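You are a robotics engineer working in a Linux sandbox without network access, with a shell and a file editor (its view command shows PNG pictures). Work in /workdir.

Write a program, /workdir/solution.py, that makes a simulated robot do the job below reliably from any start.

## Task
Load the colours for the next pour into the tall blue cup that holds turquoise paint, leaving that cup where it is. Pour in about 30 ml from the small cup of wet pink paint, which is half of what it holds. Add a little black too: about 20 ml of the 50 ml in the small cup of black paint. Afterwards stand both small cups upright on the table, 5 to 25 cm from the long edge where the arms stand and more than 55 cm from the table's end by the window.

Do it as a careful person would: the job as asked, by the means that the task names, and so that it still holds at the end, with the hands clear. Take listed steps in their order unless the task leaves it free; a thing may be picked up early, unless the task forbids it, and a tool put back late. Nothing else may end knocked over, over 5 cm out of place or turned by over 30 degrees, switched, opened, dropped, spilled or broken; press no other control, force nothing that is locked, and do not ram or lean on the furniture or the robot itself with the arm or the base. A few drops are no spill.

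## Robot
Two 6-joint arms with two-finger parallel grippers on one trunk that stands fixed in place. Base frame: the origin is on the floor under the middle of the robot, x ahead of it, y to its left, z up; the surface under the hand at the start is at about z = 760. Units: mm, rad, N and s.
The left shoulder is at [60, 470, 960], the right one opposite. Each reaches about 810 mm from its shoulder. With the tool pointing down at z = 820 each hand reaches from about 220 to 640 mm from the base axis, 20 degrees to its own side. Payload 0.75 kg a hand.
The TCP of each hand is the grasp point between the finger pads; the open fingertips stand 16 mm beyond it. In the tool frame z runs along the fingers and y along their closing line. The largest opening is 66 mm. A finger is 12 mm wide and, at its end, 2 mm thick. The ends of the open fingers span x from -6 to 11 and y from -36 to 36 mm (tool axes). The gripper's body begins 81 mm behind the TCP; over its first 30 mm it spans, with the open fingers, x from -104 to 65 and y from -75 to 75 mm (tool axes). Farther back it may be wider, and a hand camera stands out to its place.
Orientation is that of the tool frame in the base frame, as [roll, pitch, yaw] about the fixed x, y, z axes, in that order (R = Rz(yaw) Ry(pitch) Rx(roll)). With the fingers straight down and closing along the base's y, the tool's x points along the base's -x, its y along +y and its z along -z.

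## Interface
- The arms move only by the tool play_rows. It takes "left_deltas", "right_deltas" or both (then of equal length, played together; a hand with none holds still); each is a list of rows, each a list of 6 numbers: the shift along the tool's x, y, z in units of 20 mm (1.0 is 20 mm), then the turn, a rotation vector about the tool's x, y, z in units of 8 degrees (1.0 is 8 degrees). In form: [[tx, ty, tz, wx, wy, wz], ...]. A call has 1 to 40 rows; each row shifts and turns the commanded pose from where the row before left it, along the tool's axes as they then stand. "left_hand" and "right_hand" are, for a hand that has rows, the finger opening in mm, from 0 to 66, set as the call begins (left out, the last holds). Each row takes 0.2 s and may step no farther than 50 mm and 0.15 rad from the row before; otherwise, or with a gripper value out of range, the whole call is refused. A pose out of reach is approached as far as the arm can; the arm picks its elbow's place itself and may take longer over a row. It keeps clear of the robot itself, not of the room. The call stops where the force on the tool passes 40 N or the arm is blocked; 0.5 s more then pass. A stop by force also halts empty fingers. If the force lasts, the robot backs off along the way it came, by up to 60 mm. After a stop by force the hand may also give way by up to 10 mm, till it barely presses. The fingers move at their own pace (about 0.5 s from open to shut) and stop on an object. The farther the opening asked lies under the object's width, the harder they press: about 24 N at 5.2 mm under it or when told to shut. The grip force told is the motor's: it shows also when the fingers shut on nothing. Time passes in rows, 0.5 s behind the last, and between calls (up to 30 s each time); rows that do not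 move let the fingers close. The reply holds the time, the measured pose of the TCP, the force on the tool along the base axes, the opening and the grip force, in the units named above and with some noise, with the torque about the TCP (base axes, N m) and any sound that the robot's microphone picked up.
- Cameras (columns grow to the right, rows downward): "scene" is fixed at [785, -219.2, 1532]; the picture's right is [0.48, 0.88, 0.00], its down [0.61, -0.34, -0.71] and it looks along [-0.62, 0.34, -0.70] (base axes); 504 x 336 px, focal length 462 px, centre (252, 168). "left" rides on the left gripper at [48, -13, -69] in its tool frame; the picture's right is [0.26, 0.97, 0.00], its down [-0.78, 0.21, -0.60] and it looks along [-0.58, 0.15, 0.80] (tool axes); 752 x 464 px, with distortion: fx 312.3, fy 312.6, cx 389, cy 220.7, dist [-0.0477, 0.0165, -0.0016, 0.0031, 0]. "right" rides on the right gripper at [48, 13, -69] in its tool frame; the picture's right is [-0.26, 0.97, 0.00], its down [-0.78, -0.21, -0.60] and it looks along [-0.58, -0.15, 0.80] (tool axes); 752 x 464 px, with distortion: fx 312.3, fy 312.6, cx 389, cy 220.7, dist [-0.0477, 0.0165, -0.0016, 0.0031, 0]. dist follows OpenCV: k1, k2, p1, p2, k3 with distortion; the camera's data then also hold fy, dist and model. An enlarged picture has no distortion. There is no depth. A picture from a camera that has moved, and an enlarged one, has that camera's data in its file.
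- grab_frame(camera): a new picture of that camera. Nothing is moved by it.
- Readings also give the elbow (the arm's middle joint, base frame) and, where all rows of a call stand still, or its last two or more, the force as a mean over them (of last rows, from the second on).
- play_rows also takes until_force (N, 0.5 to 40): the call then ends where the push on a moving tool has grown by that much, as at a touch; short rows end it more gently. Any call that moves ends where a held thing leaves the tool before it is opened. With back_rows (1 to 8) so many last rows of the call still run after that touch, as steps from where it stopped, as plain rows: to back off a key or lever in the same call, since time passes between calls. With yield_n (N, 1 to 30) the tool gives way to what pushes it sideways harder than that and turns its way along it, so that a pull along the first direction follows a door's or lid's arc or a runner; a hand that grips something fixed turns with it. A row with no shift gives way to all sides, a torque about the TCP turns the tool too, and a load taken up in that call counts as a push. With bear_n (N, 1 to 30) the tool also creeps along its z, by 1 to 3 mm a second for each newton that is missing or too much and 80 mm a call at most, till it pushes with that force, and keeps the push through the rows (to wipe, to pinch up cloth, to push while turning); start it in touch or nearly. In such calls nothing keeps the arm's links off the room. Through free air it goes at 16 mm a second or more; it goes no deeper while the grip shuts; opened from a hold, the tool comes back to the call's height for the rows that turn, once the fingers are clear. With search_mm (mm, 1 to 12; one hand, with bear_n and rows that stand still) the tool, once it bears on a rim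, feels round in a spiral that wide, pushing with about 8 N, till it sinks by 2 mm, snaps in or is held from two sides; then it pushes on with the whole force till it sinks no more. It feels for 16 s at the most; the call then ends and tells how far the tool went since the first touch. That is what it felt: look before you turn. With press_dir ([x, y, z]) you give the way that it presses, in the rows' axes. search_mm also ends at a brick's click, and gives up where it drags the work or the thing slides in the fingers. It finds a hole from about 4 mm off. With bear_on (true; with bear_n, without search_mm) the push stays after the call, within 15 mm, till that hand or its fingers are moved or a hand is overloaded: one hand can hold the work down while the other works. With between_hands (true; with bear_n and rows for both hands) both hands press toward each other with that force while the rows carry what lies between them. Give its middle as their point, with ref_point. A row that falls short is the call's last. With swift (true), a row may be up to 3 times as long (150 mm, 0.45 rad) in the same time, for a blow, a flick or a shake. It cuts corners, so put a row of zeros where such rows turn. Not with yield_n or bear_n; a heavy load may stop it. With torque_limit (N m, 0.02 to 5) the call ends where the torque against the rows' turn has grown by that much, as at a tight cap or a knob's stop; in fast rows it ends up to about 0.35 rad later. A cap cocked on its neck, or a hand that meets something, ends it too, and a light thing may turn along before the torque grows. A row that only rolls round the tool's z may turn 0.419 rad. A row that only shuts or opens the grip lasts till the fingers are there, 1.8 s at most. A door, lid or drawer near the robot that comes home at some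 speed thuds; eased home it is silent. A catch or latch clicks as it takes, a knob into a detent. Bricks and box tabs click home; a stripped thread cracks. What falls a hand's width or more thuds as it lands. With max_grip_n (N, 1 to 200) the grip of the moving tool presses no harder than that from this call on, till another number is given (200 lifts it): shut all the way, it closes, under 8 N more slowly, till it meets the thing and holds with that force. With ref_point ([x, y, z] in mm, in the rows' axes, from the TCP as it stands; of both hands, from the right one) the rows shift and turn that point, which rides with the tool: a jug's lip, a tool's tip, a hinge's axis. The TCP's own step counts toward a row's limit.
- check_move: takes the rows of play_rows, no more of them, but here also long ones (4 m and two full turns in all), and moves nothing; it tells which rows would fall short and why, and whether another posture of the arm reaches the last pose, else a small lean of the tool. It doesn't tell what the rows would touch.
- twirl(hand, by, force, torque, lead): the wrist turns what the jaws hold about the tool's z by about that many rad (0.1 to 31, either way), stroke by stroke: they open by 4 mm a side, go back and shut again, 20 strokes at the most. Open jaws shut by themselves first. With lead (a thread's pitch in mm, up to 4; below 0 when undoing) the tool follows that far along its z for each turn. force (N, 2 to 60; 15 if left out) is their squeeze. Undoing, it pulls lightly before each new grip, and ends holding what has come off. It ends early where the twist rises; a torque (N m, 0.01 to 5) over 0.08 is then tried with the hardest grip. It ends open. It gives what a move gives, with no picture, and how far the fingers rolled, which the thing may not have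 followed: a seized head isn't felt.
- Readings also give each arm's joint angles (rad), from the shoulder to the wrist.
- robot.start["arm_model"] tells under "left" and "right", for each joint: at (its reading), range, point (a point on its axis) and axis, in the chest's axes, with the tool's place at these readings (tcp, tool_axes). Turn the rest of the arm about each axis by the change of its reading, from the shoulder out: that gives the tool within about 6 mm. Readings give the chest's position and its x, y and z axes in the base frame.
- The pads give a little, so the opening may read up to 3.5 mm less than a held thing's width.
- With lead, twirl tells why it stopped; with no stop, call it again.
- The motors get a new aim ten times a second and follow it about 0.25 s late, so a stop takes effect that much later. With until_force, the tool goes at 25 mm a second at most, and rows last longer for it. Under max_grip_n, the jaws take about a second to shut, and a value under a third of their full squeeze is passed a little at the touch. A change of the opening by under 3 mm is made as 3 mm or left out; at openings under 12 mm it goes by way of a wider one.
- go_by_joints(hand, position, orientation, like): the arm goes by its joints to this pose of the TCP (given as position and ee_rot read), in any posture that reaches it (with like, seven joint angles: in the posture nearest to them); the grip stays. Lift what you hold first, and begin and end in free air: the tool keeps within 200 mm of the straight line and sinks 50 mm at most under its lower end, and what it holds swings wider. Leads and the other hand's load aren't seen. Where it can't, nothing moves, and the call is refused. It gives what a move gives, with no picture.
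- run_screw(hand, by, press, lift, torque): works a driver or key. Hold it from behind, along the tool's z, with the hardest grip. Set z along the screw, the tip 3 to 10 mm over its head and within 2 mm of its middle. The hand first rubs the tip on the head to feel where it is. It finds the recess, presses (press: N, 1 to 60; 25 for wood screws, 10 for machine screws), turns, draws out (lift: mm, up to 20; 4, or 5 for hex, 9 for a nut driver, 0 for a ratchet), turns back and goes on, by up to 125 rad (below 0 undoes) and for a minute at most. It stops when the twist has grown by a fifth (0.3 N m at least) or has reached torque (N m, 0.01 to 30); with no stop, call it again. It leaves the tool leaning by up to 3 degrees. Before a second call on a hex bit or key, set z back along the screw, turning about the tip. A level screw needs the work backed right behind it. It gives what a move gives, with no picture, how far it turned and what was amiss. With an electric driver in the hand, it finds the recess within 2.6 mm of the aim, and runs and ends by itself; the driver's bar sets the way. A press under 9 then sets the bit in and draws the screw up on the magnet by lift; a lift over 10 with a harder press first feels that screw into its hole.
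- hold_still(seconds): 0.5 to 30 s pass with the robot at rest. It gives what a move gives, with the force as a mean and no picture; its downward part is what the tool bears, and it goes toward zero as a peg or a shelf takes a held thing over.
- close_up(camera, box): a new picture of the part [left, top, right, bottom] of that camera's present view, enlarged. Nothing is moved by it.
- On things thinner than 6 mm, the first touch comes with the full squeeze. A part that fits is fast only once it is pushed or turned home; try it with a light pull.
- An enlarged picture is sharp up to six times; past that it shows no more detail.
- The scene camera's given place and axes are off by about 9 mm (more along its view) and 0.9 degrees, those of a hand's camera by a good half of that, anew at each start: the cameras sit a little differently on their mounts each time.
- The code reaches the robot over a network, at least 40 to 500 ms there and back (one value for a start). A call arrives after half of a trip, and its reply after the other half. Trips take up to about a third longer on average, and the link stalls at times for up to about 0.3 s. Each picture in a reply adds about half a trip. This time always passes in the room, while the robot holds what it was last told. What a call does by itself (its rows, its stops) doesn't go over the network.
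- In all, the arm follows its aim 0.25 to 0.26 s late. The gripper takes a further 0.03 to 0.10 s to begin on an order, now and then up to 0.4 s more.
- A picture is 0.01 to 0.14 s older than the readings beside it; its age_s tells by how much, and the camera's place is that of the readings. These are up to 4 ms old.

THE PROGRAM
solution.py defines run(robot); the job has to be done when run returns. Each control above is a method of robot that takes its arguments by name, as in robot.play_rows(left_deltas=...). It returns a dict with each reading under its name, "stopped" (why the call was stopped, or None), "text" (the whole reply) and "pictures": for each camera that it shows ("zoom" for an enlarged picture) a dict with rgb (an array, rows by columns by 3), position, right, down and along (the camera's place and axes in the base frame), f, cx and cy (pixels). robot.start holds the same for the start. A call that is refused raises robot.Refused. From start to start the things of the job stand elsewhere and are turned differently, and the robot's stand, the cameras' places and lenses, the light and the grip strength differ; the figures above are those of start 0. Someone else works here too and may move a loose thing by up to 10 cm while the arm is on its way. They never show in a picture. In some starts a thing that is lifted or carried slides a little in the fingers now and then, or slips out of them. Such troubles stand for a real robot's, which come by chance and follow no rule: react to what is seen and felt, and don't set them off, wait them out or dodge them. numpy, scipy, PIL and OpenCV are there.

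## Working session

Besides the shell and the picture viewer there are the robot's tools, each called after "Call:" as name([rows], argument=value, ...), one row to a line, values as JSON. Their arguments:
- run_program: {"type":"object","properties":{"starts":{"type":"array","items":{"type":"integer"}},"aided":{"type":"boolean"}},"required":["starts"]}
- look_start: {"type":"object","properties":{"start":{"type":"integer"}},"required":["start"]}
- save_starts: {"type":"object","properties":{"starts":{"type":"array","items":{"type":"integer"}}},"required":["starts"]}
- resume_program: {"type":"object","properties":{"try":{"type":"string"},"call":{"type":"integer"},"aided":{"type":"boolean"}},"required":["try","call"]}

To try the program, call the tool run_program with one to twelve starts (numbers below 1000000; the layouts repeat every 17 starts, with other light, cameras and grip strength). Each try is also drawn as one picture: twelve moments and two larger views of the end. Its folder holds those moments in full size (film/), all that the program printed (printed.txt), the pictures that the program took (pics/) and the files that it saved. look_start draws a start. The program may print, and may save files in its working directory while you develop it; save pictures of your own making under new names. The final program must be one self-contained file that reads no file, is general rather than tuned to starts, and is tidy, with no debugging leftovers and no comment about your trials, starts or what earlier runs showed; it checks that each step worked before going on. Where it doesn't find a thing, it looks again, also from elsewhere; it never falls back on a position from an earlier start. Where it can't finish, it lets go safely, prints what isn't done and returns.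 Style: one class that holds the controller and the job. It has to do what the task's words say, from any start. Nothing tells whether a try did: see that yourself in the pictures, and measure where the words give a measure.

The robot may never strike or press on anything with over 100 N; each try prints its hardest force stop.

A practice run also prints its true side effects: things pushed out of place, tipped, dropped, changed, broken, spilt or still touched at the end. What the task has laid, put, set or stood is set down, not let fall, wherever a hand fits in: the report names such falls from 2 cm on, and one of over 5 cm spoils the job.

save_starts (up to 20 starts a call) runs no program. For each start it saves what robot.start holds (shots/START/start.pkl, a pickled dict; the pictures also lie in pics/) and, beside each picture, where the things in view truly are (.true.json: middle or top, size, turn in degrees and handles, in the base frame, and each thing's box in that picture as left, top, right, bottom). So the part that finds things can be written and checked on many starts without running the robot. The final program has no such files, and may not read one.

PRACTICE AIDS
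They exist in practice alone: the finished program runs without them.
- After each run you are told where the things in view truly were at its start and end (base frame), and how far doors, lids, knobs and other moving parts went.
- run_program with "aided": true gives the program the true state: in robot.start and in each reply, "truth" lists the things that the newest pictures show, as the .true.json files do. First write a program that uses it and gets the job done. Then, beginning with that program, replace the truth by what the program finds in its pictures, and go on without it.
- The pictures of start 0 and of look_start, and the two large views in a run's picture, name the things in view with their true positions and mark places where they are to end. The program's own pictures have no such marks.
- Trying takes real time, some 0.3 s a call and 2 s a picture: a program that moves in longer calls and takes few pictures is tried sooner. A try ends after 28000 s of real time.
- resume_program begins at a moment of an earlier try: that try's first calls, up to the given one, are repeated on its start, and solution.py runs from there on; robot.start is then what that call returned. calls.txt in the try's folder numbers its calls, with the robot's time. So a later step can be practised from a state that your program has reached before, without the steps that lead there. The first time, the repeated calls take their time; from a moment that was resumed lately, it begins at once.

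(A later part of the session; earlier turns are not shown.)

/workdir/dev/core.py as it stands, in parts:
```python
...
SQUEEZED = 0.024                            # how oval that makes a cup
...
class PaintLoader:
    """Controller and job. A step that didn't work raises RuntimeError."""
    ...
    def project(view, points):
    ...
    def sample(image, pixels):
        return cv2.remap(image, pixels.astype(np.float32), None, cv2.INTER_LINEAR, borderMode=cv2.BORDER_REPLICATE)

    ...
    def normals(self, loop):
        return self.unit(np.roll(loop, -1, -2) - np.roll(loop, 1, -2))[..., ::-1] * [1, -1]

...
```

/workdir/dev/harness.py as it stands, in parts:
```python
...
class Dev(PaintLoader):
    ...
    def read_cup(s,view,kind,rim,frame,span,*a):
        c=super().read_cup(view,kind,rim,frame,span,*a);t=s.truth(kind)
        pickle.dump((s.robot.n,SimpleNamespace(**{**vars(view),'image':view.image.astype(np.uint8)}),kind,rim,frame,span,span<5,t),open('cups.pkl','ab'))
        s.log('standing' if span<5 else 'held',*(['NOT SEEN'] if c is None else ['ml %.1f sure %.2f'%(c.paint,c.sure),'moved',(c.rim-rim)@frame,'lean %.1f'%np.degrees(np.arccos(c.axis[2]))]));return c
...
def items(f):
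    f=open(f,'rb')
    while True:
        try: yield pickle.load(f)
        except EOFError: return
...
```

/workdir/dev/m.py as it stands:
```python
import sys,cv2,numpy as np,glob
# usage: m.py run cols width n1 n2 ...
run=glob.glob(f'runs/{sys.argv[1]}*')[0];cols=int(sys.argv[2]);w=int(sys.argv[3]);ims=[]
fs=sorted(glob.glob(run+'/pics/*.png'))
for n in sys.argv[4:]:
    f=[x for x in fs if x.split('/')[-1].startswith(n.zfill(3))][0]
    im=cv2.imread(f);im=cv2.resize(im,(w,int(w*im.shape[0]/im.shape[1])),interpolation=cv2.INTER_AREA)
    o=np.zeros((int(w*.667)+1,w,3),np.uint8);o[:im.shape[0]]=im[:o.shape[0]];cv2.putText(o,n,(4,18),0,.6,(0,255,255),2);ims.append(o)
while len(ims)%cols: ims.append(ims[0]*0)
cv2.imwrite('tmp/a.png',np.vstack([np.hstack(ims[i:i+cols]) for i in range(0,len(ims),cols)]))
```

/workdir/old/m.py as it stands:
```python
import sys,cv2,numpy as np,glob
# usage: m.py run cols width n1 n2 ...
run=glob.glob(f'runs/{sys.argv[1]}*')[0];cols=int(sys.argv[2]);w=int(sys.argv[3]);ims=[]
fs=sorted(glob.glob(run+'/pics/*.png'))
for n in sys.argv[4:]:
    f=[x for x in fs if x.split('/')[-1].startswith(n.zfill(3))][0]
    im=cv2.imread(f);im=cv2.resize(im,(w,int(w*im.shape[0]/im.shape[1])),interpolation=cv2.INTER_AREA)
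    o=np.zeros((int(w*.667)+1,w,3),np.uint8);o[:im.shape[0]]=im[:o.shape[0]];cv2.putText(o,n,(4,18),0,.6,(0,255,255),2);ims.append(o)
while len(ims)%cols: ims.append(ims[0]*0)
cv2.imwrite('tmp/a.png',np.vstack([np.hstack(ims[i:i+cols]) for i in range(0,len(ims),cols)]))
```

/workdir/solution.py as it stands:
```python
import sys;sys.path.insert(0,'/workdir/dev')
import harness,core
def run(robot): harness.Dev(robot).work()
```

```bash
cd /workdir; cp dev/core.py solution.py; cp dev/core.py old/core_022.py; for s in 56 52 15 7; do echo == $s; grep -E "level|plan|NOT|final|ready False" runs/022_start$s/log.txt | cut -c1-170; done
```

```text
== 56
15 23.9 plan pink True left 1 1.01 [25. 20. 30.]
23 36.8 level [-1.18 -0.1   0.  ] mount [-3.1  0.4 -0.3] 1.00 err [-3.  -5.6  3.3]
69 152.6 level [-1.88 -0.36 -0.  ] mount [-3.1  0.4 -0.3] 1.00 err [-2.4 -6.2  3.4]
74 162.5 plan black True left 1 0.70 [-95. -70. -30.]
81 173.3 level [-0.4  1.2  0. ] mount [-3.1  0.4 -0.3] 1.00 err [-0.5  1.8 -3.5]
84 176.6 level [-0.5  2.2  0. ] mount [-3.1  0.4 -0.3] 1.00 err [-1.8  1.4 -2.9]
139 320.4 level [-0.05  1.77  0.01] mount [-3.1  0.4 -0.3] 1.00 err [-2.1  1.9 -2. ]
145 333.5 final [995.2 142.8] [709. 102.]
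== 52
15 23.2 plan pink True left 1 1.00 [35.  0. 45.]
23 35.7 level [2.4 1.8 0. ] mount [-3.5 -5.  10.9] 0.93 err [-0.6 -4.   2.9]
26 38.7 level [ 2.9  2.3 -0. ] mount [-3.5 -5.  10.9] 0.93 err [-1.2 -3.2  2.9]
79 172.1 level [ 3.3 -0.   0.1] mount [-3.5 -5.  10.9] 0.93 err [-1.5 -4.8  3.1]
84 182.3 plan black True left 1 0.67 [-35.  10.  30.]
91 190.6 level [ 2.5 -1.7  0. ] mount [-3.5 -5.  10.9] 0.93 err [-1.3 -4.3  2.7]
137 302.6 level [ 2.6 -1.6 -0. ] mount [-3.5 -5.  10.9] 0.93 err [-1.5 -4.6  2.1]
143 315.9 final [901.5 151.4] [667.3 131.3]
== 15
15 23.3 plan pink True left 1 0.52 [55. 40.  0.]
23 36.4 level [-1.6  2.2  0. ] mount [ 1.8 -4.1  1.9] 0.96 err [9.5 3.3 6.5]
26 39.8 level [-2.3  3.7  0. ] mount [ 1.8 -4.1  1.9] 0.96 err [8.8 1.9 8. ]
83 188.3 level [-3.   2.4 -0. ] mount [ 1.8 -4.1  1.9] 0.96 err [10.3 -0.2  8.9]
88 198.2 plan black False right 1 1.03 [105. 105.   0.]
96 212.3 level [ 1.12 -0.92  0.  ] mount [-1.27  1.48  0.75] 0.97 err [ 1.52 -1.9  -0.98]
99 215.7 level [ 1.51 -0.6  -0.01] mount [-1.27  1.48  0.75] 0.97 err [ 1.   -1.87 -1.01]
119 252.1 level [ 1.52 -0.1  -0.01] mount [-1.27  1.48  0.75] 0.97 err [ 1.64 -0.81 -1.47]
124 262.4 plan black True left 1 0.72 [-35. -10.  15.]
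132 274.6 level [-0.7   0.73  0.  ] mount [ 1.8 -4.1  1.9] 0.96 err [ 4.5  0.4 -1.3]
135 278.2 level [-1.61  1.26 -0.  ] mount [ 1.8 -4.1  1.9] 0.96 err [ 4.4 -0.7  0. ]
186 417.7 level [-2.1  2.1  0. ] mount [ 1.8 -4.1  1.9] 0.96 err [ 4.8 -1.4  1. ]
192 431.1 final [1064.8  147.1] [744.9 183.5]
== 7
15 23.5 plan pink True left 1 1.00 [30. 30. 15.]
23 36.0 level [0.47 0.47 0.  ] mount [ 0.7 -3.7  2.2] 0.96 err [1.5 3.5 3.7]
69 147.4 level [ 0.15 -0.25  0.  ] mount [ 0.7 -3.7  2.2] 0.96 err [1.8 3.3 3.9]
74 157.3 plan black True left 1 1.00 [-105. -105.  -15.]
81 167.5 level [-0.3 -2.1  0. ] mount [ 0.7 -3.7  2.2] 0.96 err [ 1.1 -1.   5.3]
129 291.5 level [ 0.52 -1.74 -0.01] mount [ 0.7 -3.7  2.2] 0.96 err [ 3.5 -1.5  4.3]
135 304.0 final [937.6 146.1] [1057.2  101.7]
```

View /workdir/runs/022_start56/film.png

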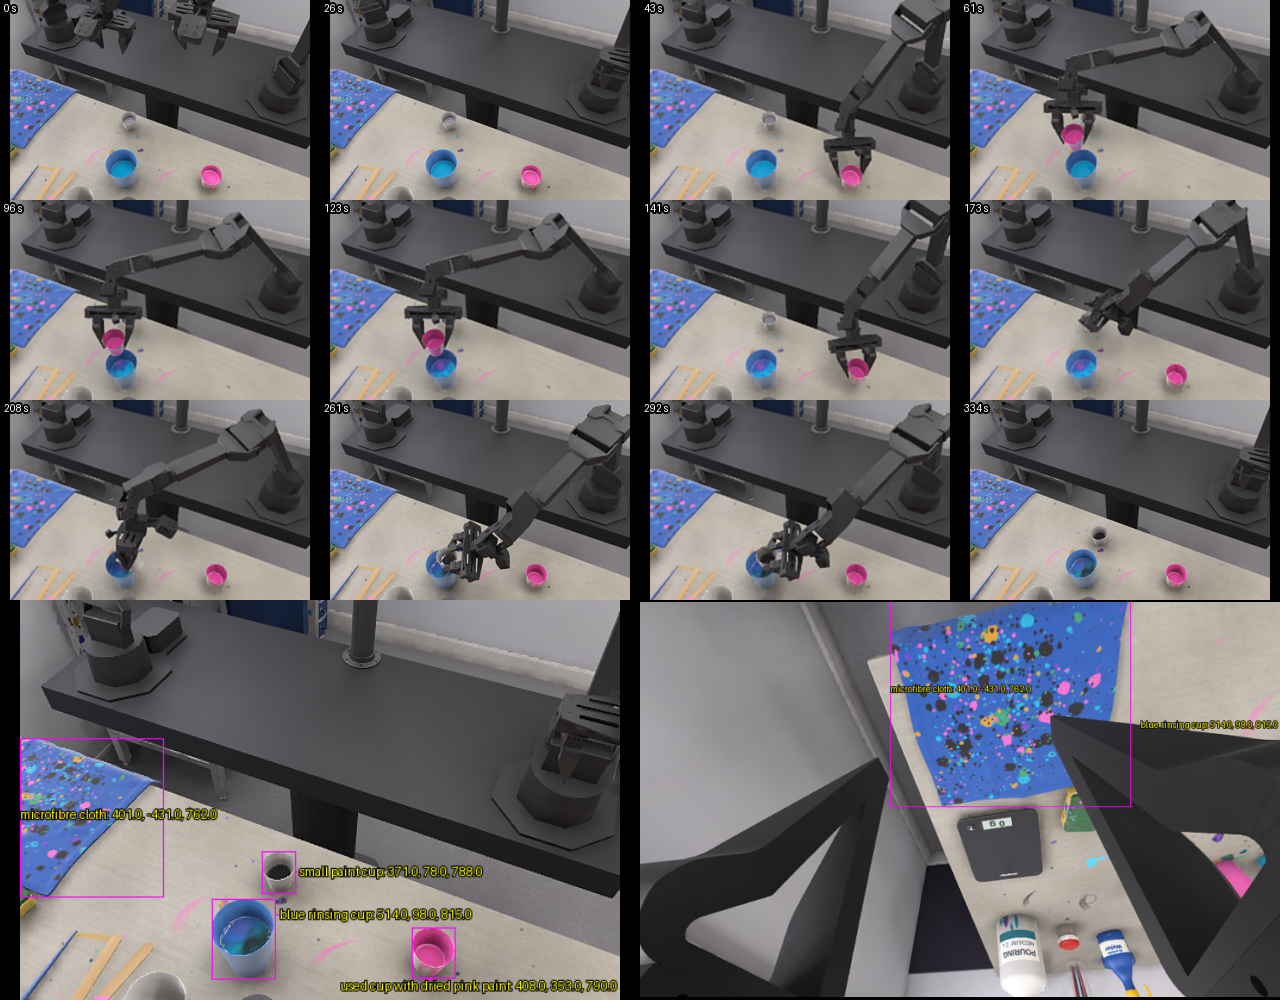

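Call:
run_program(starts=[60,61,62,63,64,65,66,67,68,69,70])

```text
start 60: the program ran to its end; ended at 476 s after 195 calls; force stops 0; side effects: none; picture: runs/023_start60/film.png
truly, at the start (base frame, mm): used cup with dried pink paint middle [528.0, 178.0, 790.0], turned -95.0 degrees; blue rinsing cup middle [487.0, 65.0, 815.0], turned 150.0 degrees; table front edge top [405.0, 400.0, 760.0], turned -90.0 degrees; small paint cup middle [325.0, -79.0, 788.0], turned 6.0 degrees; black paint bottle nozzle cap middle [648.0, 100.0, 978.0], turned -105.0 degrees; black paint bottle middle [648.0, 100.0, 864.0], turned -105.0 degrees
truly, at the end (base frame, mm): used cup with dried pink paint middle [472.0, 246.0, 790.0], turned -64.0 degrees; blue rinsing cup middle [487.0, 65.0, 815.0], turned 150.0 degrees; table front edge top [405.0, 400.0, 760.0], turned -90.0 degrees; small paint cup middle [382.0, 339.0, 788.0], turned 30.0 degrees; microfibre cloth middle [401.0, -531.0, 762.0], its own corners [[245.0, -362.0, 740.0], [245.0, -685.0, 737.0], [556.0, -693.0, 763.0], [558.0, -370.0, 765.0]], 100% lying open
The pink cup holds 38 of its 59 ml.
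The pink cup holds 32 of its 59 ml.
The pink cup holds 32 of its 59 ml.
The pink cup holds 31 of its 59 ml.
The black cup holds 36 of its 48 ml.
The black cup holds 31 of its 48 ml.
The black cup holds 29 of its 48 ml.
Poured 28 ml of pink paint.
Poured 19 ml of black paint.

start 61: the program ran to its end; ended at 382 s after 147 calls; force stops 0; side effects: none; picture: runs/023_start61/film.png
truly, at the start (base frame, mm): used cup with dried pink paint middle [427.0, 215.0, 790.0], turned -156.0 degrees; blue rinsing cup middle [420.0, 60.0, 815.0], turned 134.0 degrees; table front edge top [405.0, 500.0, 760.0], turned -90.0 degrees; small paint cup middle [346.0, -97.0, 788.0], turned -3.0 degrees; black paint bottle nozzle cap middle [650.0, 200.0, 978.0], turned -105.0 degrees; black paint bottle middle [650.0, 200.0, 864.0], turned -105.0 degrees; white mixing cup middle [650.0, 40.0, 808.0], turned -90.0 degrees
truly, at the end (base frame, mm): used cup with dried pink paint middle [426.0, 222.0, 790.0], turned -177.0 degrees; blue rinsing cup middle [420.0, 60.0, 815.0], turned 134.0 degrees; table front edge top [405.0, 500.0, 760.0], turned -90.0 degrees; small paint cup middle [381.0, -33.0, 788.0], turned -9.0 degrees; microfibre cloth middle [401.0, -431.0, 762.0], its own corners [[245.0, -262.0, 740.0], [245.0, -585.0, 737.0], [556.0, -593.0, 763.0], [558.0, -270.0, 765.0]], 100% lying open
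The pink cup holds 48 of its 59 ml.
The pink cup holds 30 of its 59 ml.
The black cup holds 38 of its 48 ml.
The black cup holds 30 of its 48 ml.
Poured 29 ml of pink paint.
Poured 19 ml of black paint.

start 62: the program ran to its end; ended at 302 s after 129 calls; force stops 0; side effects: none; picture: runs/023_start62/film.png
truly, at the start (base frame, mm): used cup with dried pink paint middle [453.0, 290.0, 790.0], turned 85.0 degrees; blue rinsing cup middle [340.0, 165.0, 815.0], turned 66.0 degrees; table front edge top [355.0, 550.0, 760.0], turned -90.0 degrees; small paint cup middle [307.0, -33.0, 788.0], turned -123.0 degrees; black paint bottle nozzle cap middle [581.0, 250.0, 978.0], turned -105.0 degrees; black paint bottle middle [581.0, 250.0, 864.0], turned -105.0 degrees; white mixing cup middle [600.0, 90.0, 808.0], turned -90.0 degrees; wooden stir stick middle [580.0, -20.0, 761.0], turned -8.0 degrees; wooden stir stick middle [590.0, -60.0, 761.0], turned 5.0 degrees
truly, at the end (base frame, mm): used cup with dried pink paint middle [424.0, 302.0, 790.0], turned 78.0 degrees; blue rinsing cup middle [340.0, 165.0, 815.0], turned 66.0 degrees; table front edge top [355.0, 550.0, 760.0], turned -90.0 degrees; small paint cup middle [319.0, 402.0, 788.0], turned -63.0 degrees; microfibre cloth middle [351.0, -381.0, 762.0], its own corners [[195.0, -212.0, 740.0], [196.0, -535.0, 737.0], [506.0, -543.0, 763.0], [508.0, -220.0, 765.0]], 100% lying open; black paint bottle nozzle cap middle [581.0, 250.0, 978.0], turned -105.0 degrees; kitchen scale tare button middle [564.0, -495.0, 779.0], slid to -0.0 (shut 0.0, open 2.0); black paint bottle middle [581.0, 250.0, 864.0], turned -105.0 degrees
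truly, parts that move: kitchen scale tare button slides from 0 (shut) to 2 (open) mm: -0 at the start, -0 to -0 on the way, -0 at the end
The pink cup holds 45 of its 60 ml.
The pink cup holds 31 of its 60 ml.
The black cup holds 39 of its 49 ml.
The black cup holds 30 of its 49 ml.
Poured 29 ml of pink paint.
Poured 18 ml of black paint.

start 63: the program ran to its end; ended at 352 s after 160 calls; force stops 0; side effects: none; picture: runs/023_start63/film.png
truly, at the start (base frame, mm): used cup with dried pink paint middle [399.0, 149.0, 790.0], turned 48.0 degrees; blue rinsing cup middle [422.0, 10.0, 815.0], turned 134.0 degrees; table front edge top [455.0, 400.0, 760.0], turned -90.0 degrees; small paint cup middle [359.0, -113.0, 788.0], turned -151.0 degrees; black paint bottle nozzle cap middle [655.0, 100.0, 978.0], turned -105.0 degrees; black paint bottle middle [655.0, 100.0, 864.0], turned -105.0 degrees
truly, at the end (base frame, mm): used cup with dried pink paint middle [416.0, 153.0, 790.0], turned 56.0 degrees; blue rinsing cup middle [422.0, 10.0, 815.0], turned 134.0 degrees; table front edge top [455.0, 400.0, 760.0], turned -90.0 degrees; small paint cup middle [520.0, -88.0, 788.0], turned -178.0 degrees; microfibre cloth middle [451.0, -531.0, 762.0], its own corners [[295.0, -362.0, 740.0], [295.0, -685.0, 737.0], [606.0, -693.0, 763.0], [608.0, -370.0, 765.0]], 100% lying open
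The pink cup holds 39 of its 59 ml.
The pink cup holds 32 of its 59 ml.
The pink cup holds 29 of its 59 ml.
The black cup holds 36 of its 48 ml.
The black cup holds 23 of its 48 ml.
Poured 30 ml of pink paint.
Poured 25 ml of black paint.
Not done: it should be about 20 ml.

start 64: the program ran to its end; ended at 472 s after 202 calls; force stops 0; side effects: none; picture: runs/023_start64/film.png
truly, at the start (base frame, mm): used cup with dried pink paint middle [439.0, 157.0, 790.0], turned -42.0 degrees; blue rinsing cup middle [481.0, 31.0, 815.0], turned -19.0 degrees; table front edge top [355.0, 450.0, 760.0], turned -90.0 degrees; small paint cup middle [403.0, -89.0, 788.0], turned 140.0 degrees; black paint bottle nozzle cap middle [693.0, 150.0, 978.0], turned -105.0 degrees; white mixing cup middle [600.0, -10.0, 808.0], turned -90.0 degrees; black paint bottle middle [693.0, 150.0, 864.0], turned -105.0 degrees; wooden stir stick middle [580.0, -120.0, 761.0], turned -8.0 degrees
truly, at the end (base frame, mm): used cup with dried pink paint middle [419.0, 172.0, 790.0], turned -36.0 degrees; blue rinsing cup middle [481.0, 31.0, 815.0], turned -19.0 degrees; table front edge top [355.0, 450.0, 760.0], turned -90.0 degrees; small paint cup middle [399.0, 326.0, 788.0], turned -140.0 degrees; microfibre cloth middle [351.0, -481.0, 762.0], its own corners [[195.0, -312.0, 740.0], [195.0, -635.0, 737.0], [506.0, -643.0, 763.0], [508.0, -320.0, 765.0]], 100% lying open; sponge middle [564.0, -369.0, 776.0]
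The pink cup holds 44 of its 59 ml.
The pink cup holds 35 of its 59 ml.
The pink cup holds 29 of its 59 ml.
Trouble: the black cup has slid too far in the fingers.
The black cup holds 36 of its 49 ml.
The black cup holds 29 of its 49 ml.
Poured 30 ml of pink paint.
Poured 20 ml of black paint.

start 65: the program ran to its end; ended at 334 s after 137 calls; force stops 0; side effects: none; picture: runs/023_start65/film.png
truly, at the start (base frame, mm): used cup with dried pink paint middle [361.0, 80.0, 790.0], turned -134.0 degrees; blue rinsing cup middle [517.0, -45.0, 815.0], turned 155.0 degrees; table front edge top [455.0, 350.0, 760.0], turned -90.0 degrees; small paint cup middle [461.0, -201.0, 788.0], turned 112.0 degrees
truly, at the end (base frame, mm): used cup with dried pink paint middle [398.0, 90.0, 790.0], turned -144.0 degrees; blue rinsing cup middle [517.0, -45.0, 815.0], turned 155.0 degrees; small paint cup middle [424.0, -139.0, 788.0], turned 118.0 degrees; microfibre cloth middle [451.0, -581.0, 762.0], its own corners [[295.0, -412.0, 740.0], [295.0, -735.0, 737.0], [606.0, -743.0, 763.0], [608.0, -420.0, 765.0]], 100% lying open
The pink cup holds 50 of its 59 ml.
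The pink cup holds 30 of its 59 ml.
The black cup holds 36 of its 48 ml.
The black cup holds 29 of its 48 ml.
Poured 30 ml of pink paint.
Poured 20 ml of black paint.

start 66: the program ran to its end; ended at 371 s after 178 calls; force stops 0; side effects: none; picture: runs/023_start66/film.png
truly, at the start (base frame, mm): used cup with dried pink paint middle [326.0, 87.0, 790.0], turned -77.0 degrees; blue rinsing cup middle [438.0, 94.0, 815.0], turned -177.0 degrees; table front edge top [355.0, 350.0, 760.0], turned -90.0 degrees; small paint cup middle [410.0, -159.0, 788.0], turned -49.0 degrees; black paint bottle nozzle cap middle [650.0, 111.0, 978.0], turned -105.0 degrees; white mixing cup middle [600.0, -110.0, 808.0], turned -90.0 degrees
truly, at the end (base frame, mm): used cup with dried pink paint middle [320.0, 237.0, 790.0], turned -71.0 degrees; blue rinsing cup middle [438.0, 94.0, 815.0], turned -177.0 degrees; table front edge top [355.0, 350.0, 760.0], turned -90.0 degrees; small paint cup middle [324.0, -101.0, 788.0], turned -49.0 degrees; microfibre cloth middle [351.0, -581.0, 762.0], its own corners [[195.0, -412.0, 740.0], [195.0, -735.0, 737.0], [506.0, -743.0, 763.0], [508.0, -420.0, 765.0]], 100% lying open; sponge middle [564.0, -469.0, 776.0]
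The pink cup holds 47 of its 59 ml.
The pink cup holds 34 of its 59 ml.
The pink cup holds 28 of its 59 ml.
The black cup holds 39 of its 49 ml.
The black cup holds 28 of its 49 ml.
Poured 32 ml of pink paint.
Poured 21 ml of black paint.

start 67: the program ran to its end; ended at 302 s after 141 calls; force stops 0; side effects: none; picture: runs/023_start67/film.png
truly, at the start (base frame, mm): used cup with dried pink paint middle [416.0, 448.0, 790.0], turned -46.0 degrees; blue rinsing cup middle [472.0, 117.0, 815.0], turned -103.0 degrees; table front edge top [405.0, 500.0, 760.0], turned -90.0 degrees; small paint cup middle [340.0, -74.0, 788.0], turned 70.0 degrees; black paint bottle nozzle cap middle [700.0, 276.0, 978.0], turned -105.0 degrees
truly, at the end (base frame, mm): used cup with dried pink paint middle [425.0, 446.0, 790.0], turned -41.0 degrees; blue rinsing cup middle [472.0, 117.0, 815.0], turned -103.0 degrees; table front edge top [405.0, 500.0, 760.0], turned -90.0 degrees; small paint cup middle [380.0, 244.0, 788.0], turned 84.0 degrees; microfibre cloth middle [401.0, -431.0, 762.0], its own corners [[245.0, -262.0, 740.0], [246.0, -585.0, 737.0], [556.0, -593.0, 763.0], [558.0, -270.0, 765.0]], 100% lying open
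The pink cup holds 41 of its 59 ml.
The pink cup holds 31 of its 59 ml.
The black cup holds 35 of its 48 ml.
The black cup holds 28 of its 48 ml.
Poured 28 ml of pink paint.
Poured 20 ml of black paint.

start 68: the program ran to its end; ended at 409 s after 159 calls; force stops 0; side effects: none; picture: runs/023_start68/film.png
truly, at the start (base frame, mm): used cup with dried pink paint middle [337.0, 358.0, 790.0], turned -115.0 degrees; blue rinsing cup middle [447.0, 109.0, 815.0], turned 21.0 degrees; table front edge top [405.0, 500.0, 760.0], turned -90.0 degrees; small paint cup middle [337.0, -91.0, 788.0], turned -13.0 degrees; microfibre cloth middle [401.0, -431.0, 762.0], its own corners [[245.0, -262.0, 740.0], [246.0, -585.0, 737.0], [556.0, -593.0, 763.0], [558.0, -270.0, 765.0]], 100% lying open; kitchen scale tare button middle [614.0, -545.0, 779.0], slid to -0.0 (shut 0.0, open 2.0); sponge middle [614.0, -318.0, 776.0]; black paint bottle nozzle cap middle [627.0, 200.0, 978.0], turned -105.0 degrees; kitchen scale middle [700.0, -490.0, 769.0], turned -90.0 degrees
truly, at the end (base frame, mm): used cup with dried pink paint middle [361.0, 356.0, 790.0], turned -110.0 degrees; blue rinsing cup middle [447.0, 109.0, 815.0], turned 21.0 degrees; table front edge top [405.0, 500.0, 760.0], turned -90.0 degrees; small paint cup middle [471.0, 463.0, 788.0], turned -16.0 degrees; microfibre cloth middle [401.0, -431.0, 762.0], its own corners [[245.0, -262.0, 740.0], [246.0, -585.0, 737.0], [556.0, -593.0, 763.0], [558.0, -270.0, 765.0]], 100% lying open
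truly, parts that move: kitchen scale tare button slides from 0 (shut) to 2 (open) mm: -0 at the start, -0 to -0 on the way, -0 at the end
The pink cup holds 45 of its 60 ml.
The pink cup holds 34 of its 60 ml.
The pink cup holds 31 of its 60 ml.
The black cup holds 38 of its 49 ml.
The black cup holds 31 of its 49 ml.
Poured 29 ml of pink paint.
Poured 18 ml of black paint.

start 69: the program ran to its end; ended at 357 s after 156 calls; force stops 0; side effects: none; picture: runs/023_start69/film.png
truly, at the start (base frame, mm): used cup with dried pink paint middle [377.0, 145.0, 790.0], turned 150.0 degrees; blue rinsing cup middle [505.0, 43.0, 815.0], turned -48.0 degrees; table front edge top [405.0, 400.0, 760.0], turned -90.0 degrees; small paint cup middle [399.0, -89.0, 788.0], turned 147.0 degrees; black paint bottle nozzle cap middle [674.0, 100.0, 978.0], turned -105.0 degrees
truly, at the end (base frame, mm): used cup with dried pink paint middle [391.0, 149.0, 790.0], turned 140.0 degrees; blue rinsing cup middle [505.0, 43.0, 815.0], turned -48.0 degrees; small paint cup middle [392.0, -51.0, 788.0], turned 149.0 degrees; microfibre cloth middle [401.0, -531.0, 762.0], its own corners [[245.0, -362.0, 740.0], [245.0, -685.0, 737.0], [556.0, -693.0, 763.0], [558.0, -370.0, 765.0]], 100% lying open
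The pink cup holds 49 of its 59 ml.
The pink cup holds 32 of its 59 ml.
The pink cup holds 28 of its 59 ml.
The black cup holds 36 of its 48 ml.
The black cup holds 28 of its 48 ml.
Poured 32 ml of pink paint.
Poured 19 ml of black paint.

start 70: the program ran to its end; ended at 379 s after 140 calls; force stops 0; side effects: none; picture: runs/023_start70/film.png
truly, at the start (base frame, mm): used cup with dried pink paint middle [643.0, -363.0, 790.0], turned -55.0 degrees; blue rinsing cup middle [484.0, -600.0, 815.0], turned -153.0 degrees; table front edge top [781.0, -286.0, 760.0], turned -135.0 degrees; small paint cup middle [373.0, -559.0, 788.0], turned 155.0 degrees
truly, at the end (base frame, mm): used cup with dried pink paint middle [645.0, -361.0, 790.0], turned -55.0 degrees; blue rinsing cup middle [484.0, -600.0, 815.0], turned -153.0 degrees; table front edge top [781.0, -286.0, 760.0], turned -135.0 degrees; small paint cup middle [546.0, -466.0, 788.0], turned 166.0 degrees
The pink cup holds 47 of its 59 ml.
The pink cup holds 30 of its 59 ml.
The black cup holds 32 of its 47 ml.
The black cup holds 28 of its 47 ml.
Poured 29 ml of pink paint.
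Poured 19 ml of black paint.
```

```bash
cd /workdir; cat tmp/m.py; sed -n 95,160p runs/023_start63/calls.txt | cut -c1-200; ls runs/023_start63/pics | grep png | tail -32
```

```text
import sys;sys.path.insert(0,'/workdir/dev')
from harness import *
def pics(run):
    """call number -> picture file, for an unaided run"""
    run='/workdir/runs/'+run
    calls=[l.split() for l in open(run+'/calls.txt') if l.split() and l.split()[0].isdigit()]
    ns=[int(c[0]) for c in calls if c[3] in('grab_frame','close_up')]
    fs=[f for f in sorted(glob.glob(run+'/pics/*.png')) if not f.split('/')[-1].startswith('000')]
    assert len(ns)==len(fs),(len(ns),len(fs))
    return dict(zip(ns,fs))
if __name__=='__main__':
    P=pics(sys.argv[1]);a,b=int(sys.argv[2]),int(sys.argv[3]);k=[n for n in P if a<=n<=b]
    montage([cv2.imread(P[n]) for n in k],int(sys.argv[4]),1880//int(sys.argv[4]),labels=k)
95 202.9 s grab_frame
96 205.8 s go_by_joints
97 208.0 s go_by_joints
98 208.1 s grab_frame
99 210.7 s play_rows
100 210.8 s grab_frame
101 213.7 s play_rows
102 213.8 s grab_frame
103 214.2 s close_up
104 218.5 s play_rows
105 220.1 s play_rows
106 220.3 s grab_frame
107 222.2 s play_rows
108 222.3 s grab_frame
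109 225.8 s play_rows
110 227.4 s play_rows
111 227.6 s grab_frame
112 231.5 s play_rows
113 231.6 s grab_frame
114 234.4 s play_rows
115 234.6 s grab_frame
116 237.3 s play_rows
117 237.5 s grab_frame
118 240.8 s play_rows
119 240.9 s grab_frame
120 244.4 s play_rows
121 247.0 s hold_still
122 250.5 s play_rows
123 261.1 s hold_still
124 261.3 s grab_frame
125 270.4 s hold_still
126 270.5 s grab_frame
127 271.1 s grab_frame
128 271.4 s grab_frame
129 273.8 s play_rows
130 274.0 s grab_frame
131 276.8 s play_rows
132 277.0 s grab_frame
133 281.0 s play_rows
134 281.1 s grab_frame
135 284.3 s play_rows
136 286.9 s hold_still
137 291.1 s play_rows
138 301.7 s hold_still
139 301.9 s grab_frame
140 311.0 s hold_still
141 311.2 s grab_frame
142 322.2 s hold_still
143 322.4 s grab_frame
144 323.0 s grab_frame
145 325.6 s play_rows
146 328.3 s play_rows
147 328.4 s grab_frame
148 331.7 s play_rows
149 333.3 s play_rows
150 335.3 s play_rows
151 337.3 s play_rows
152 339.4 s play_rows
153 339.5 s grab_frame
154 339.9 s close_up
155 343.1 s play_rows
156 345.2 s play_rows
157 347.1 s play_rows
158 349.3 s play_rows
159 351.8 s go_by_joints
160 352.1 s grab_frame
100_left.png
101_scene.png
104_left.png
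111_left.png
112_zoom.png
118_scene.png
121_right.png
123_right.png
126_right.png
127_zoom.png
130_right.png
132_right.png
136_right.png
138_scene.png
140_right.png
142_right.png
144_right.png
151_right.png
153_right.png
154_scene.png
155_scene.png
157_right.png
159_right.png
161_right.png
167_right.png
170_right.png
172_right.png
173_scene.png
176_right.png
182_right.png
183_zoom.png
190_scene.png
```

```bash
cd /workdir; python tmp/m.py 023_start63 108 147 4
```

```text
(no output)
```

View /workdir/tmp/a.png

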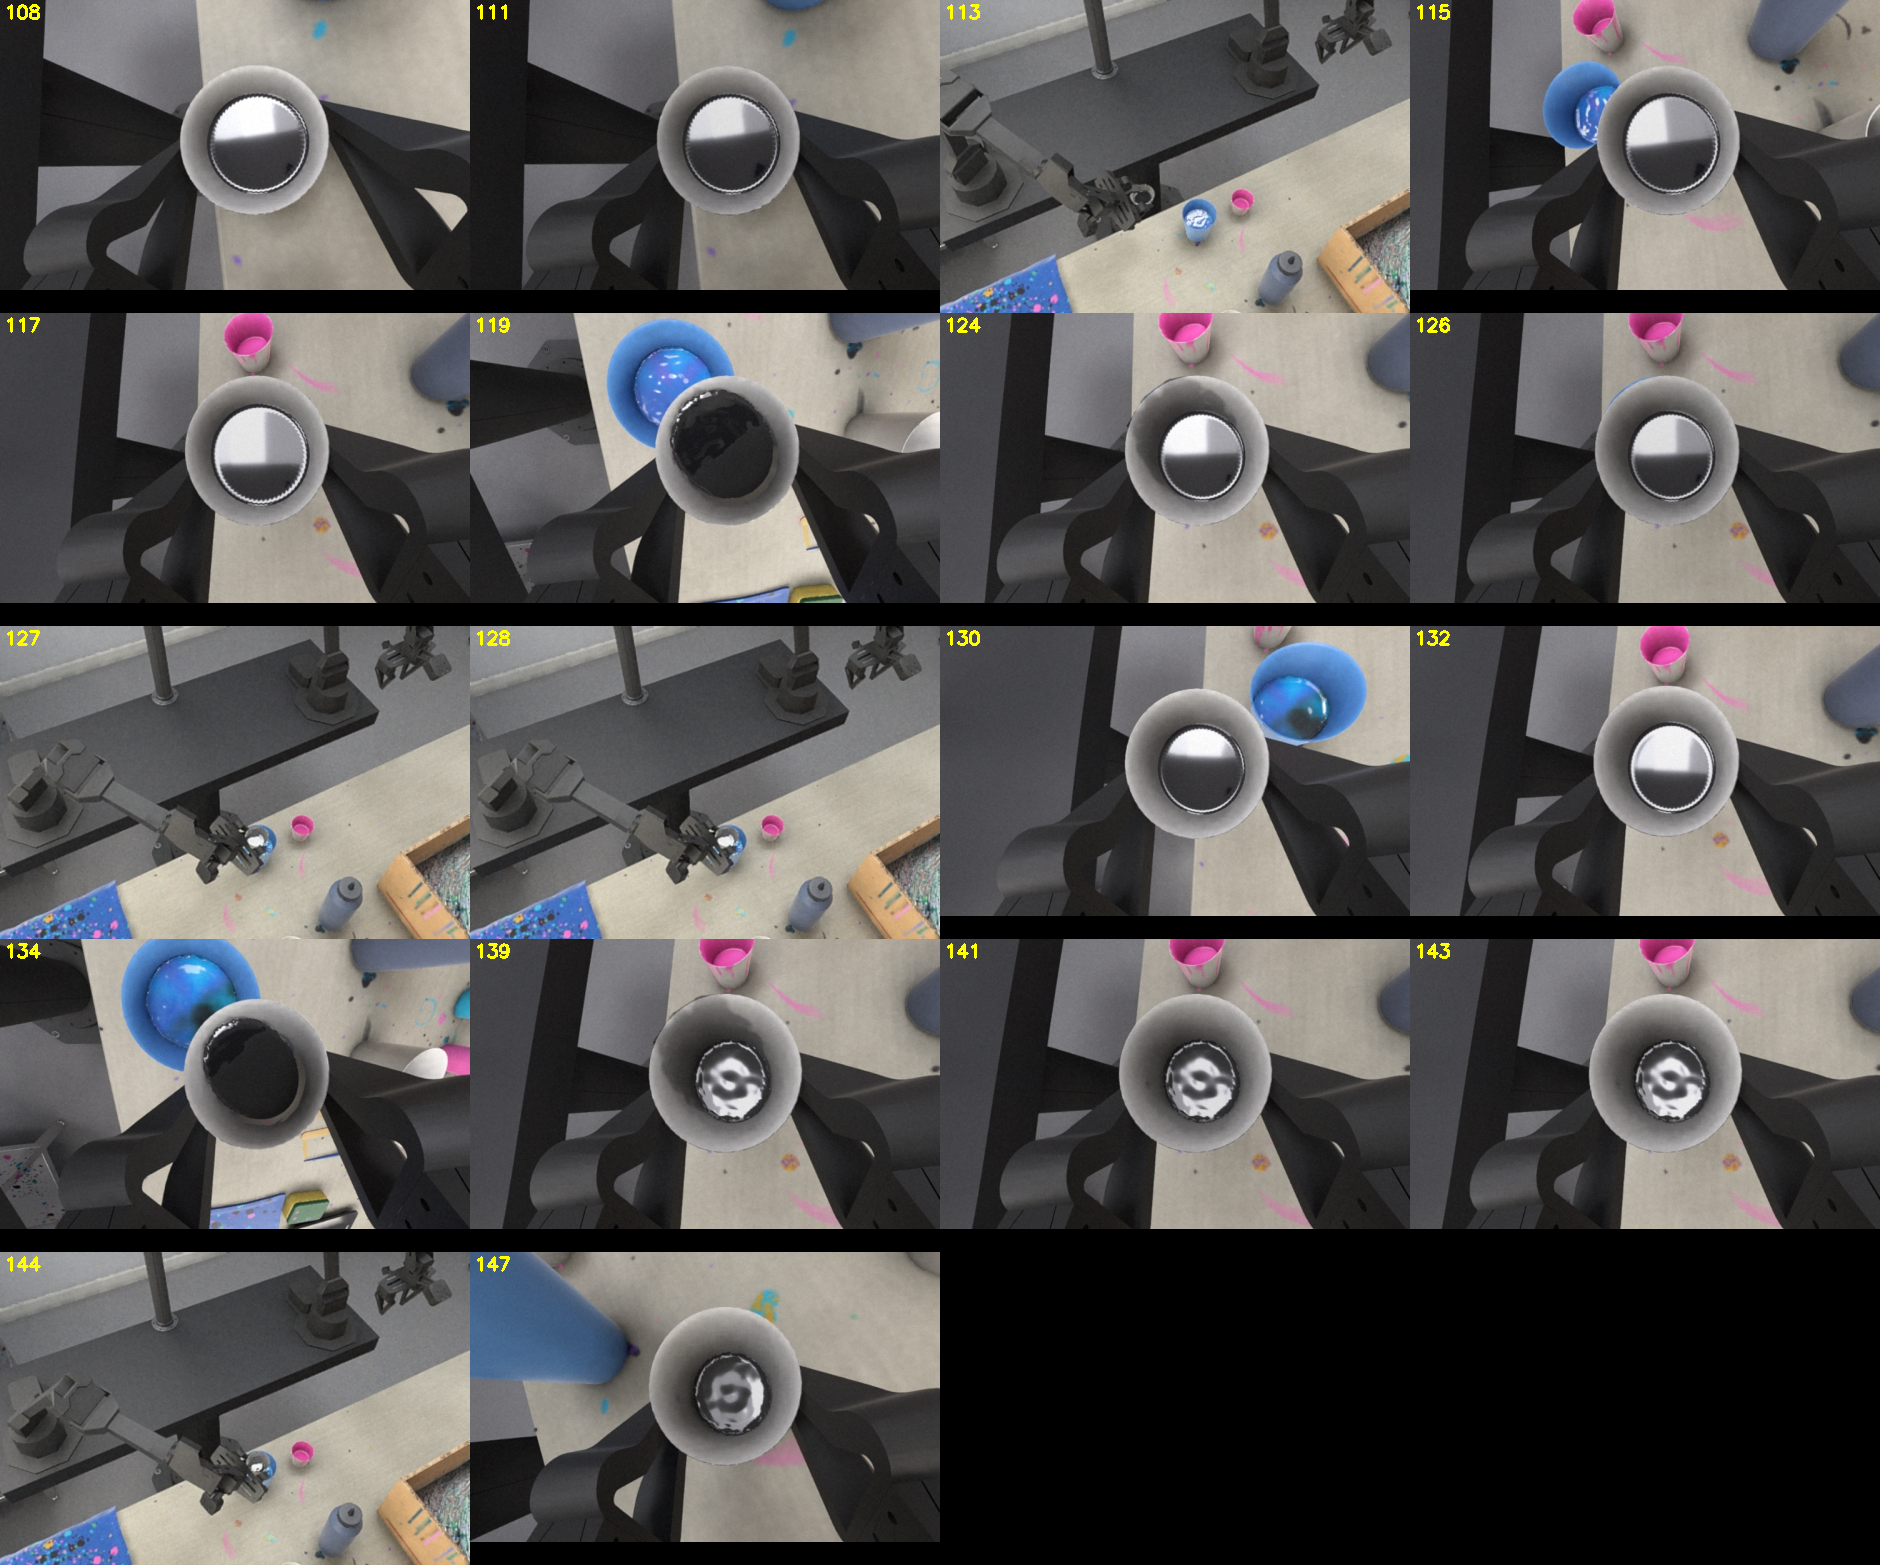

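```bash
cd /workdir; ls runs | tr '\n' ' '; echo; ls runs/*/cups.pkl | wc -l; cat > tmp/j1.py <<'EOF'
import sys;sys.path.insert(0,'/workdir/dev')
from harness import *
from multiprocessing import Pool
j=PaintLoader.__new__(PaintLoader)
def one(f):
    out=[]
    for n,v,kind,rim,frame,span,standing,t in items(f):
        if kind!='black' or standing: continue
        v.image=v.image.astype(np.float32)
        c=j.read_cup(v,kind,rim,frame,span,SQUEEZED)
        if c is None: out.append((n,None,None,None));continue
        pixels=j.project(v,c.edge)
        across=pixels+j.normals(pixels)*np.arange(-10,10,.5)[:,None,None]
        strip=j.sample(v.image.mean(-1),across[:,2:-2])
        bumps=np.abs(gaussian_filter(strip,1.5,order=(0,2)))[:,4:-4]
        contrast=abs(np.median(strip[24:30]-strip[10:16]))
        r=np.median(bumps[18:].max(0))/(np.median(bumps[:14].max(0))+contrast/150)
        m=pixels.mean(0).astype(int)
        out.append((n,c.paint,r,v.image[m[1]-90:m[1]+90,m[0]-90:m[0]+90].astype(np.uint8)))
    return f,out
if __name__=='__main__':
    fs=sorted(glob.glob('/workdir/runs/01[2-9]*/cups.pkl')+glob.glob('/workdir/runs/02*/cups.pkl'))
    R=Pool(4).map(one,fs)
    pickle.dump(R,open('/workdir/tmp/j1.pkl','wb'))
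    for f,o in R:
        print(f.split('/')[-2],' '.join('-' if p is None else '%.1f(%.1f)'%(p,r) for n,p,r,_ in o))
EOF
nproc; time python tmp/j1.py
```

```text
002_start1 003_start0 004_start0 005_start0 006_start0 007_start1 007_start11 007_start12 007_start13 007_start3 007_start6 007_start7 007_start9 008_start0 008_start1 008_start10 008_start11 008_start2 008_start3 008_start4 008_start5 008_start6 008_start7 008_start8 008_start9 009_start10 009_start11 009_start12 009_start13 009_start14 009_start15 009_start16 009_start2 009_start4 009_start5 009_start6 009_start9 010_start0 011_start0 011_start1 011_start3 011_start6 012_start17 012_start18 012_start19 012_start20 012_start21 012_start22 012_start23 012_start24 012_start25 013_start26 013_start27 013_start28 013_start29 013_start30 013_start31 013_start32 013_start33 014_start0 014_start1 014_start3 014_start6 015_start0 015_start35 015_start36 015_start37 015_start38 015_start39 015_start40 015_start41 015_start42 015_start43 015_start44 015_start45 016_start0 016_start46 016_start47 016_start48 016_start49 016_start50 017_start1 017_start10 017_start13 017_start16 017_start5 017_start8 018_start12 018_start15 018_start16 018_start2 018_start5 018_start6 018_start7 018_start9 019_start0 019_start15 019_start5 019_start6 019_start7 019_start9 020_start51 020_start52 020_start53 020_start54 020_start55 020_start56 020_start57 020_start58 020_start59 021_start51 021_start52 021_start56 021_start58 022_start15 022_start52 022_start56 022_start7 023_start60 023_start61 023_start62 023_start63 023_start64 023_start65 023_start66 023_start67 023_start68 023_start69 023_start70 
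54
2
014_start0 
014_start1 47.0(0.9) 48.6(1.0) 31.6(0.7) 26.4(0.8) 26.3(0.6)
014_start3 45.6(1.2) 47.6(1.4) 34.3(0.9) 28.1(1.4) 25.9(2.1)
014_start6 47.9(1.2) 48.2(1.3) 37.9(0.8) 27.0(1.0) 27.6(1.8)
015_start0 
015_start35 46.9(1.0) 48.7(1.5) 32.1(0.7) 32.1(0.6) 26.1(0.7) 26.1(0.6) 26.2(0.8)
015_start36 48.3(1.2) 48.3(1.1) 33.0(8.1) 35.2(1.4) 35.2(1.4) 35.2(1.2) 28.0(5.9) 28.3(5.9) 27.8(6.4)
015_start37 48.5(1.5) 48.4(1.2) 38.0(1.0) 38.0(1.0) 30.4(1.1) 30.1(1.5) 30.2(1.9)
015_start38 47.1(1.5) 48.3(1.6) 35.9(2.8) 35.8(3.0) 28.1(4.1) 28.3(4.3) 29.6(1.5)
015_start39 45.8(0.8) 47.4(0.7) 47.6(2.5) 47.0(2.7) 38.4(2.2) 38.4(3.5) 38.7(2.6) 37.8(0.9) 38.2(2.7) 38.4(2.9) 38.5(2.9) 36.7(2.2) 36.6(3.9) 36.4(1.9) 28.6(2.8) 28.6(3.8) 28.2(4.0) 25.4(3.6) 25.5(4.3) 25.5(4.4) 23.9(4.7)
015_start40 48.0(1.2) 48.5(1.0) 35.3(5.0) 36.2(4.0) 29.5(4.2) 29.8(5.4) 29.3(4.7)
015_start41 47.3(1.6) 48.2(1.1) 34.6(2.8) 34.5(2.9) 34.2(3.8) 34.7(3.3) 35.9(1.5) 27.6(3.5) 27.7(4.2) 27.6(4.4) 26.6(5.7) 25.9(1.7) 25.7(2.2) 25.7(2.1) 24.9(2.9)
015_start42 46.0(0.9) 47.4(1.4) 31.5(1.2) 31.6(1.2) 26.4(1.0) 26.4(0.9) 27.9(3.2)
015_start43 48.8(2.0) 48.9(1.5) 35.2(2.6) 35.3(4.8) 36.5(1.2) 29.8(1.3) 29.5(1.8) 29.9(1.6)
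015_start44 47.7(2.1) 47.9(1.7) 38.1(1.7) 38.1(1.6) 38.3(2.4) 38.6(2.5) 38.4(2.0) 38.3(1.6) 32.3(1.8) 32.2(1.9) 32.4(1.8) 30.1(13.8) 32.4(1.7) 32.2(1.8) 29.7(1.7) 29.6(2.1) 29.5(1.7)
015_start45 47.3(1.6) 47.8(1.5) 34.1(1.1) 34.0(1.1) 27.2(5.7) 27.3(6.5) 27.7(12.5)
016_start0 44.7(0.3) 47.7(2.8) 27.6(6.7) 27.6(5.3) 28.0(5.7) 28.0(4.9) 28.5(4.3) 23.7(4.1) 23.7(6.0) 24.5(6.8)
016_start46 48.1(1.7) 47.9(1.5) 34.4(3.4) 34.5(4.4) 34.8(3.2) 32.6(4.7) 33.5(4.7) 29.7(1.8) 29.6(2.5) 29.5(2.0)
016_start47 47.8(0.5) 47.9(0.9) 38.3(6.1) 37.6(4.5) 29.2(3.6) 29.2(3.1) 29.5(2.5)
016_start48 48.0(1.4) 47.5(3.7) 35.6(4.4) 35.5(4.4) 34.2(6.6) 34.1(6.0) 34.1(6.2) 33.2(4.0) 33.3(4.6) 30.2(3.7) 30.6(3.8) 27.8(4.3) 28.1(6.0) 27.2(5.1)
016_start49 48.3(1.5) 48.2(2.0) 45.7(1.0) 47.0(1.3) 39.3(3.0) 34.1(3.6) 33.8(2.6) 34.0(5.6) 34.1(3.8) 26.4(3.6) 25.2(4.9) 25.0(2.5) 26.4(1.2)
016_start50 48.1(2.1) 48.5(1.5) 34.6(1.2) 34.4(1.7) 34.6(1.6) 34.5(1.6) 34.5(1.4) 28.4(1.5) 28.2(1.8) 28.2(2.0)
017_start1 48.8(1.5) 47.1(6.5) 36.5(7.9) 34.9(9.9) 34.8(9.7) 34.7(1.9) 34.6(2.0) 29.9(2.8) 29.9(2.8) 30.1(2.3)
017_start10 49.1(3.7) 47.7(2.5) 47.6(3.8) 47.6(3.4) 37.4(2.1) 37.4(2.3) 28.3(11.7) 29.4(7.9) 28.6(7.0) 28.5(8.5) 31.2(2.3)
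017_start13 46.3(0.9) 48.0(1.3) 31.3(3.5) 31.4(3.4) 27.5(3.1) 29.1(2.7) 25.9(4.3) 25.8(3.7) 26.4(5.9)
017_start16 
017_start5 
017_start8 46.7(1.0) 46.8(1.1) 47.0(1.0) 45.9(1.3) 48.2(1.7) 48.1(2.1) 47.6(1.6) 31.6(3.3) 31.4(1.7) 29.5(3.0) 31.1(2.0) 30.6(2.4) 30.9(2.1) 29.3(2.9) 29.0(2.7) 28.3(3.2)
018_start12 47.9(2.2) 47.9(1.8) 48.5(1.9) 48.2(1.6) 36.2(6.5) 39.7(3.8) 36.3(3.2) 36.2(5.2) 37.5(1.7) 30.6(2.8) 30.5(2.8) 30.5(3.2) 28.0(2.6) 27.9(3.2) 28.1(2.8)
018_start15 48.6(2.2) 48.7(2.0) 46.3(3.3) 46.0(3.4) 36.6(2.1) 36.4(2.5) 36.4(2.8) 29.8(2.0) 29.6(2.5) 29.3(3.0)
018_start16 47.8(1.7) 48.0(1.6) 33.7(1.4) 33.7(1.2) 33.6(1.3) 27.6(1.1) 27.6(1.1) 27.4(1.0)
018_start2 47.9(1.3) 48.0(1.1) 34.5(1.3) 34.4(1.1) 34.4(1.2) 29.4(1.6) 29.2(1.4) 29.4(1.4)
018_start5 47.4(2.0) 44.9(0.4) 45.4(0.8) 46.4(0.9) 33.6(3.2) 34.6(2.4) 35.1(2.2) 34.2(2.2) 33.0(2.7) 27.3(0.9) 27.4(1.1) 27.4(2.2)
018_start6 48.2(1.5) 48.3(1.4) 38.1(5.5) 37.8(4.8) 37.2(7.7) 31.3(1.3) 31.2(1.6) 27.8(1.5) 27.7(1.5) 26.9(2.1)
018_start7 48.1(1.7) 48.5(1.6) 37.1(5.7) 41.0(2.5) 40.0(2.4) 37.1(5.4) 40.7(2.4) 29.2(2.3) 29.3(2.2) 29.7(2.6)
018_start9 48.5(2.0) 48.5(1.9) 48.6(1.8) 48.7(1.4) 36.3(1.6) 36.5(1.6) 29.8(1.9) 29.9(1.5) 30.3(2.1)
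019_start0 49.0(2.7) 50.2(1.9) 48.5(2.3) 48.4(2.4) 39.4(1.9) 39.3(1.5) 30.8(4.7) 31.1(3.8) 32.9(1.2)
019_start15 48.2(2.1) 48.5(2.0) 47.3(1.2) 48.5(1.2) 31.9(5.9) 31.0(6.0) 31.3(5.0) 30.2(4.6) 28.0(5.0) 25.7(6.4) 25.8(6.7) 24.7(5.0)
019_start5 47.1(1.5) 48.0(1.2) 34.9(3.4) 35.4(3.6) 35.9(4.3) 35.5(2.7) 35.9(1.9) 28.7(1.9) 28.7(2.3) 29.1(1.9)
019_start6 48.4(2.4) 48.2(1.7) 35.7(3.5) 35.2(5.2) 35.8(4.2) 35.6(4.7) 37.3(1.8) 31.4(2.7) 31.3(2.4) 31.3(2.9) 26.5(6.4) 27.2(5.5) 24.7(12.0) 24.6(12.2) 24.4(9.2)
019_start7 47.7(1.3) 48.2(1.3) 47.8(3.2) 47.8(3.2) 46.6(2.8) 38.0(1.4) 37.8(1.6) 30.1(2.2) 29.9(1.8) 30.2(2.5)
019_start9 48.7(2.3) 48.8(2.4) 48.6(2.0) 49.0(2.3) 48.0(2.5) 48.2(2.2) 48.3(2.1) 37.4(1.4) 37.9(1.8) 37.8(1.7) 29.8(1.9) 30.1(1.7) 30.4(2.3)
021_start51 48.4(1.6) 48.6(1.4) 41.4(2.6) 41.1(2.7) 30.7(3.3) 30.9(2.5) 28.3(3.1) 27.9(4.3) 26.0(7.2) 26.0(6.7) 25.6(12.9)
021_start52 46.5(0.8) 47.2(0.9) 33.7(0.8) 33.6(0.8) 26.8(0.8) 26.9(0.7) 26.9(0.9)
021_start56 
021_start58 48.3(1.6) 48.4(1.1) 36.4(3.1) 36.5(4.2) 30.3(1.7) 30.4(1.5) 27.8(1.7) 27.8(1.9) 28.0(2.0)
022_start15 48.4(2.1) 48.4(1.6) 46.3(1.2) 47.5(1.9) 35.6(5.2) 36.4(3.5) 37.3(3.7) 38.7(4.1) 29.5(2.6) 29.5(3.2) 29.6(2.6)
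022_start52 46.8(1.1) 47.8(1.1) 34.3(0.6) 34.3(0.6) 28.3(0.9) 28.3(0.8) 28.9(0.8)
022_start56 46.6(1.3) 46.7(0.8) 33.9(2.6) 34.4(2.1) 33.5(2.2) 35.1(3.5) 33.5(1.0) 26.2(0.9) 26.2(1.5) 25.9(1.8)
022_start7 47.2(1.7) 47.9(1.3) 36.1(7.1) 36.9(8.4) 36.5(9.7) 29.2(5.0) 29.2(5.3) 28.8(9.2)
real	1m36.154s
user	3m4.246s
sys	0m5.887s
```

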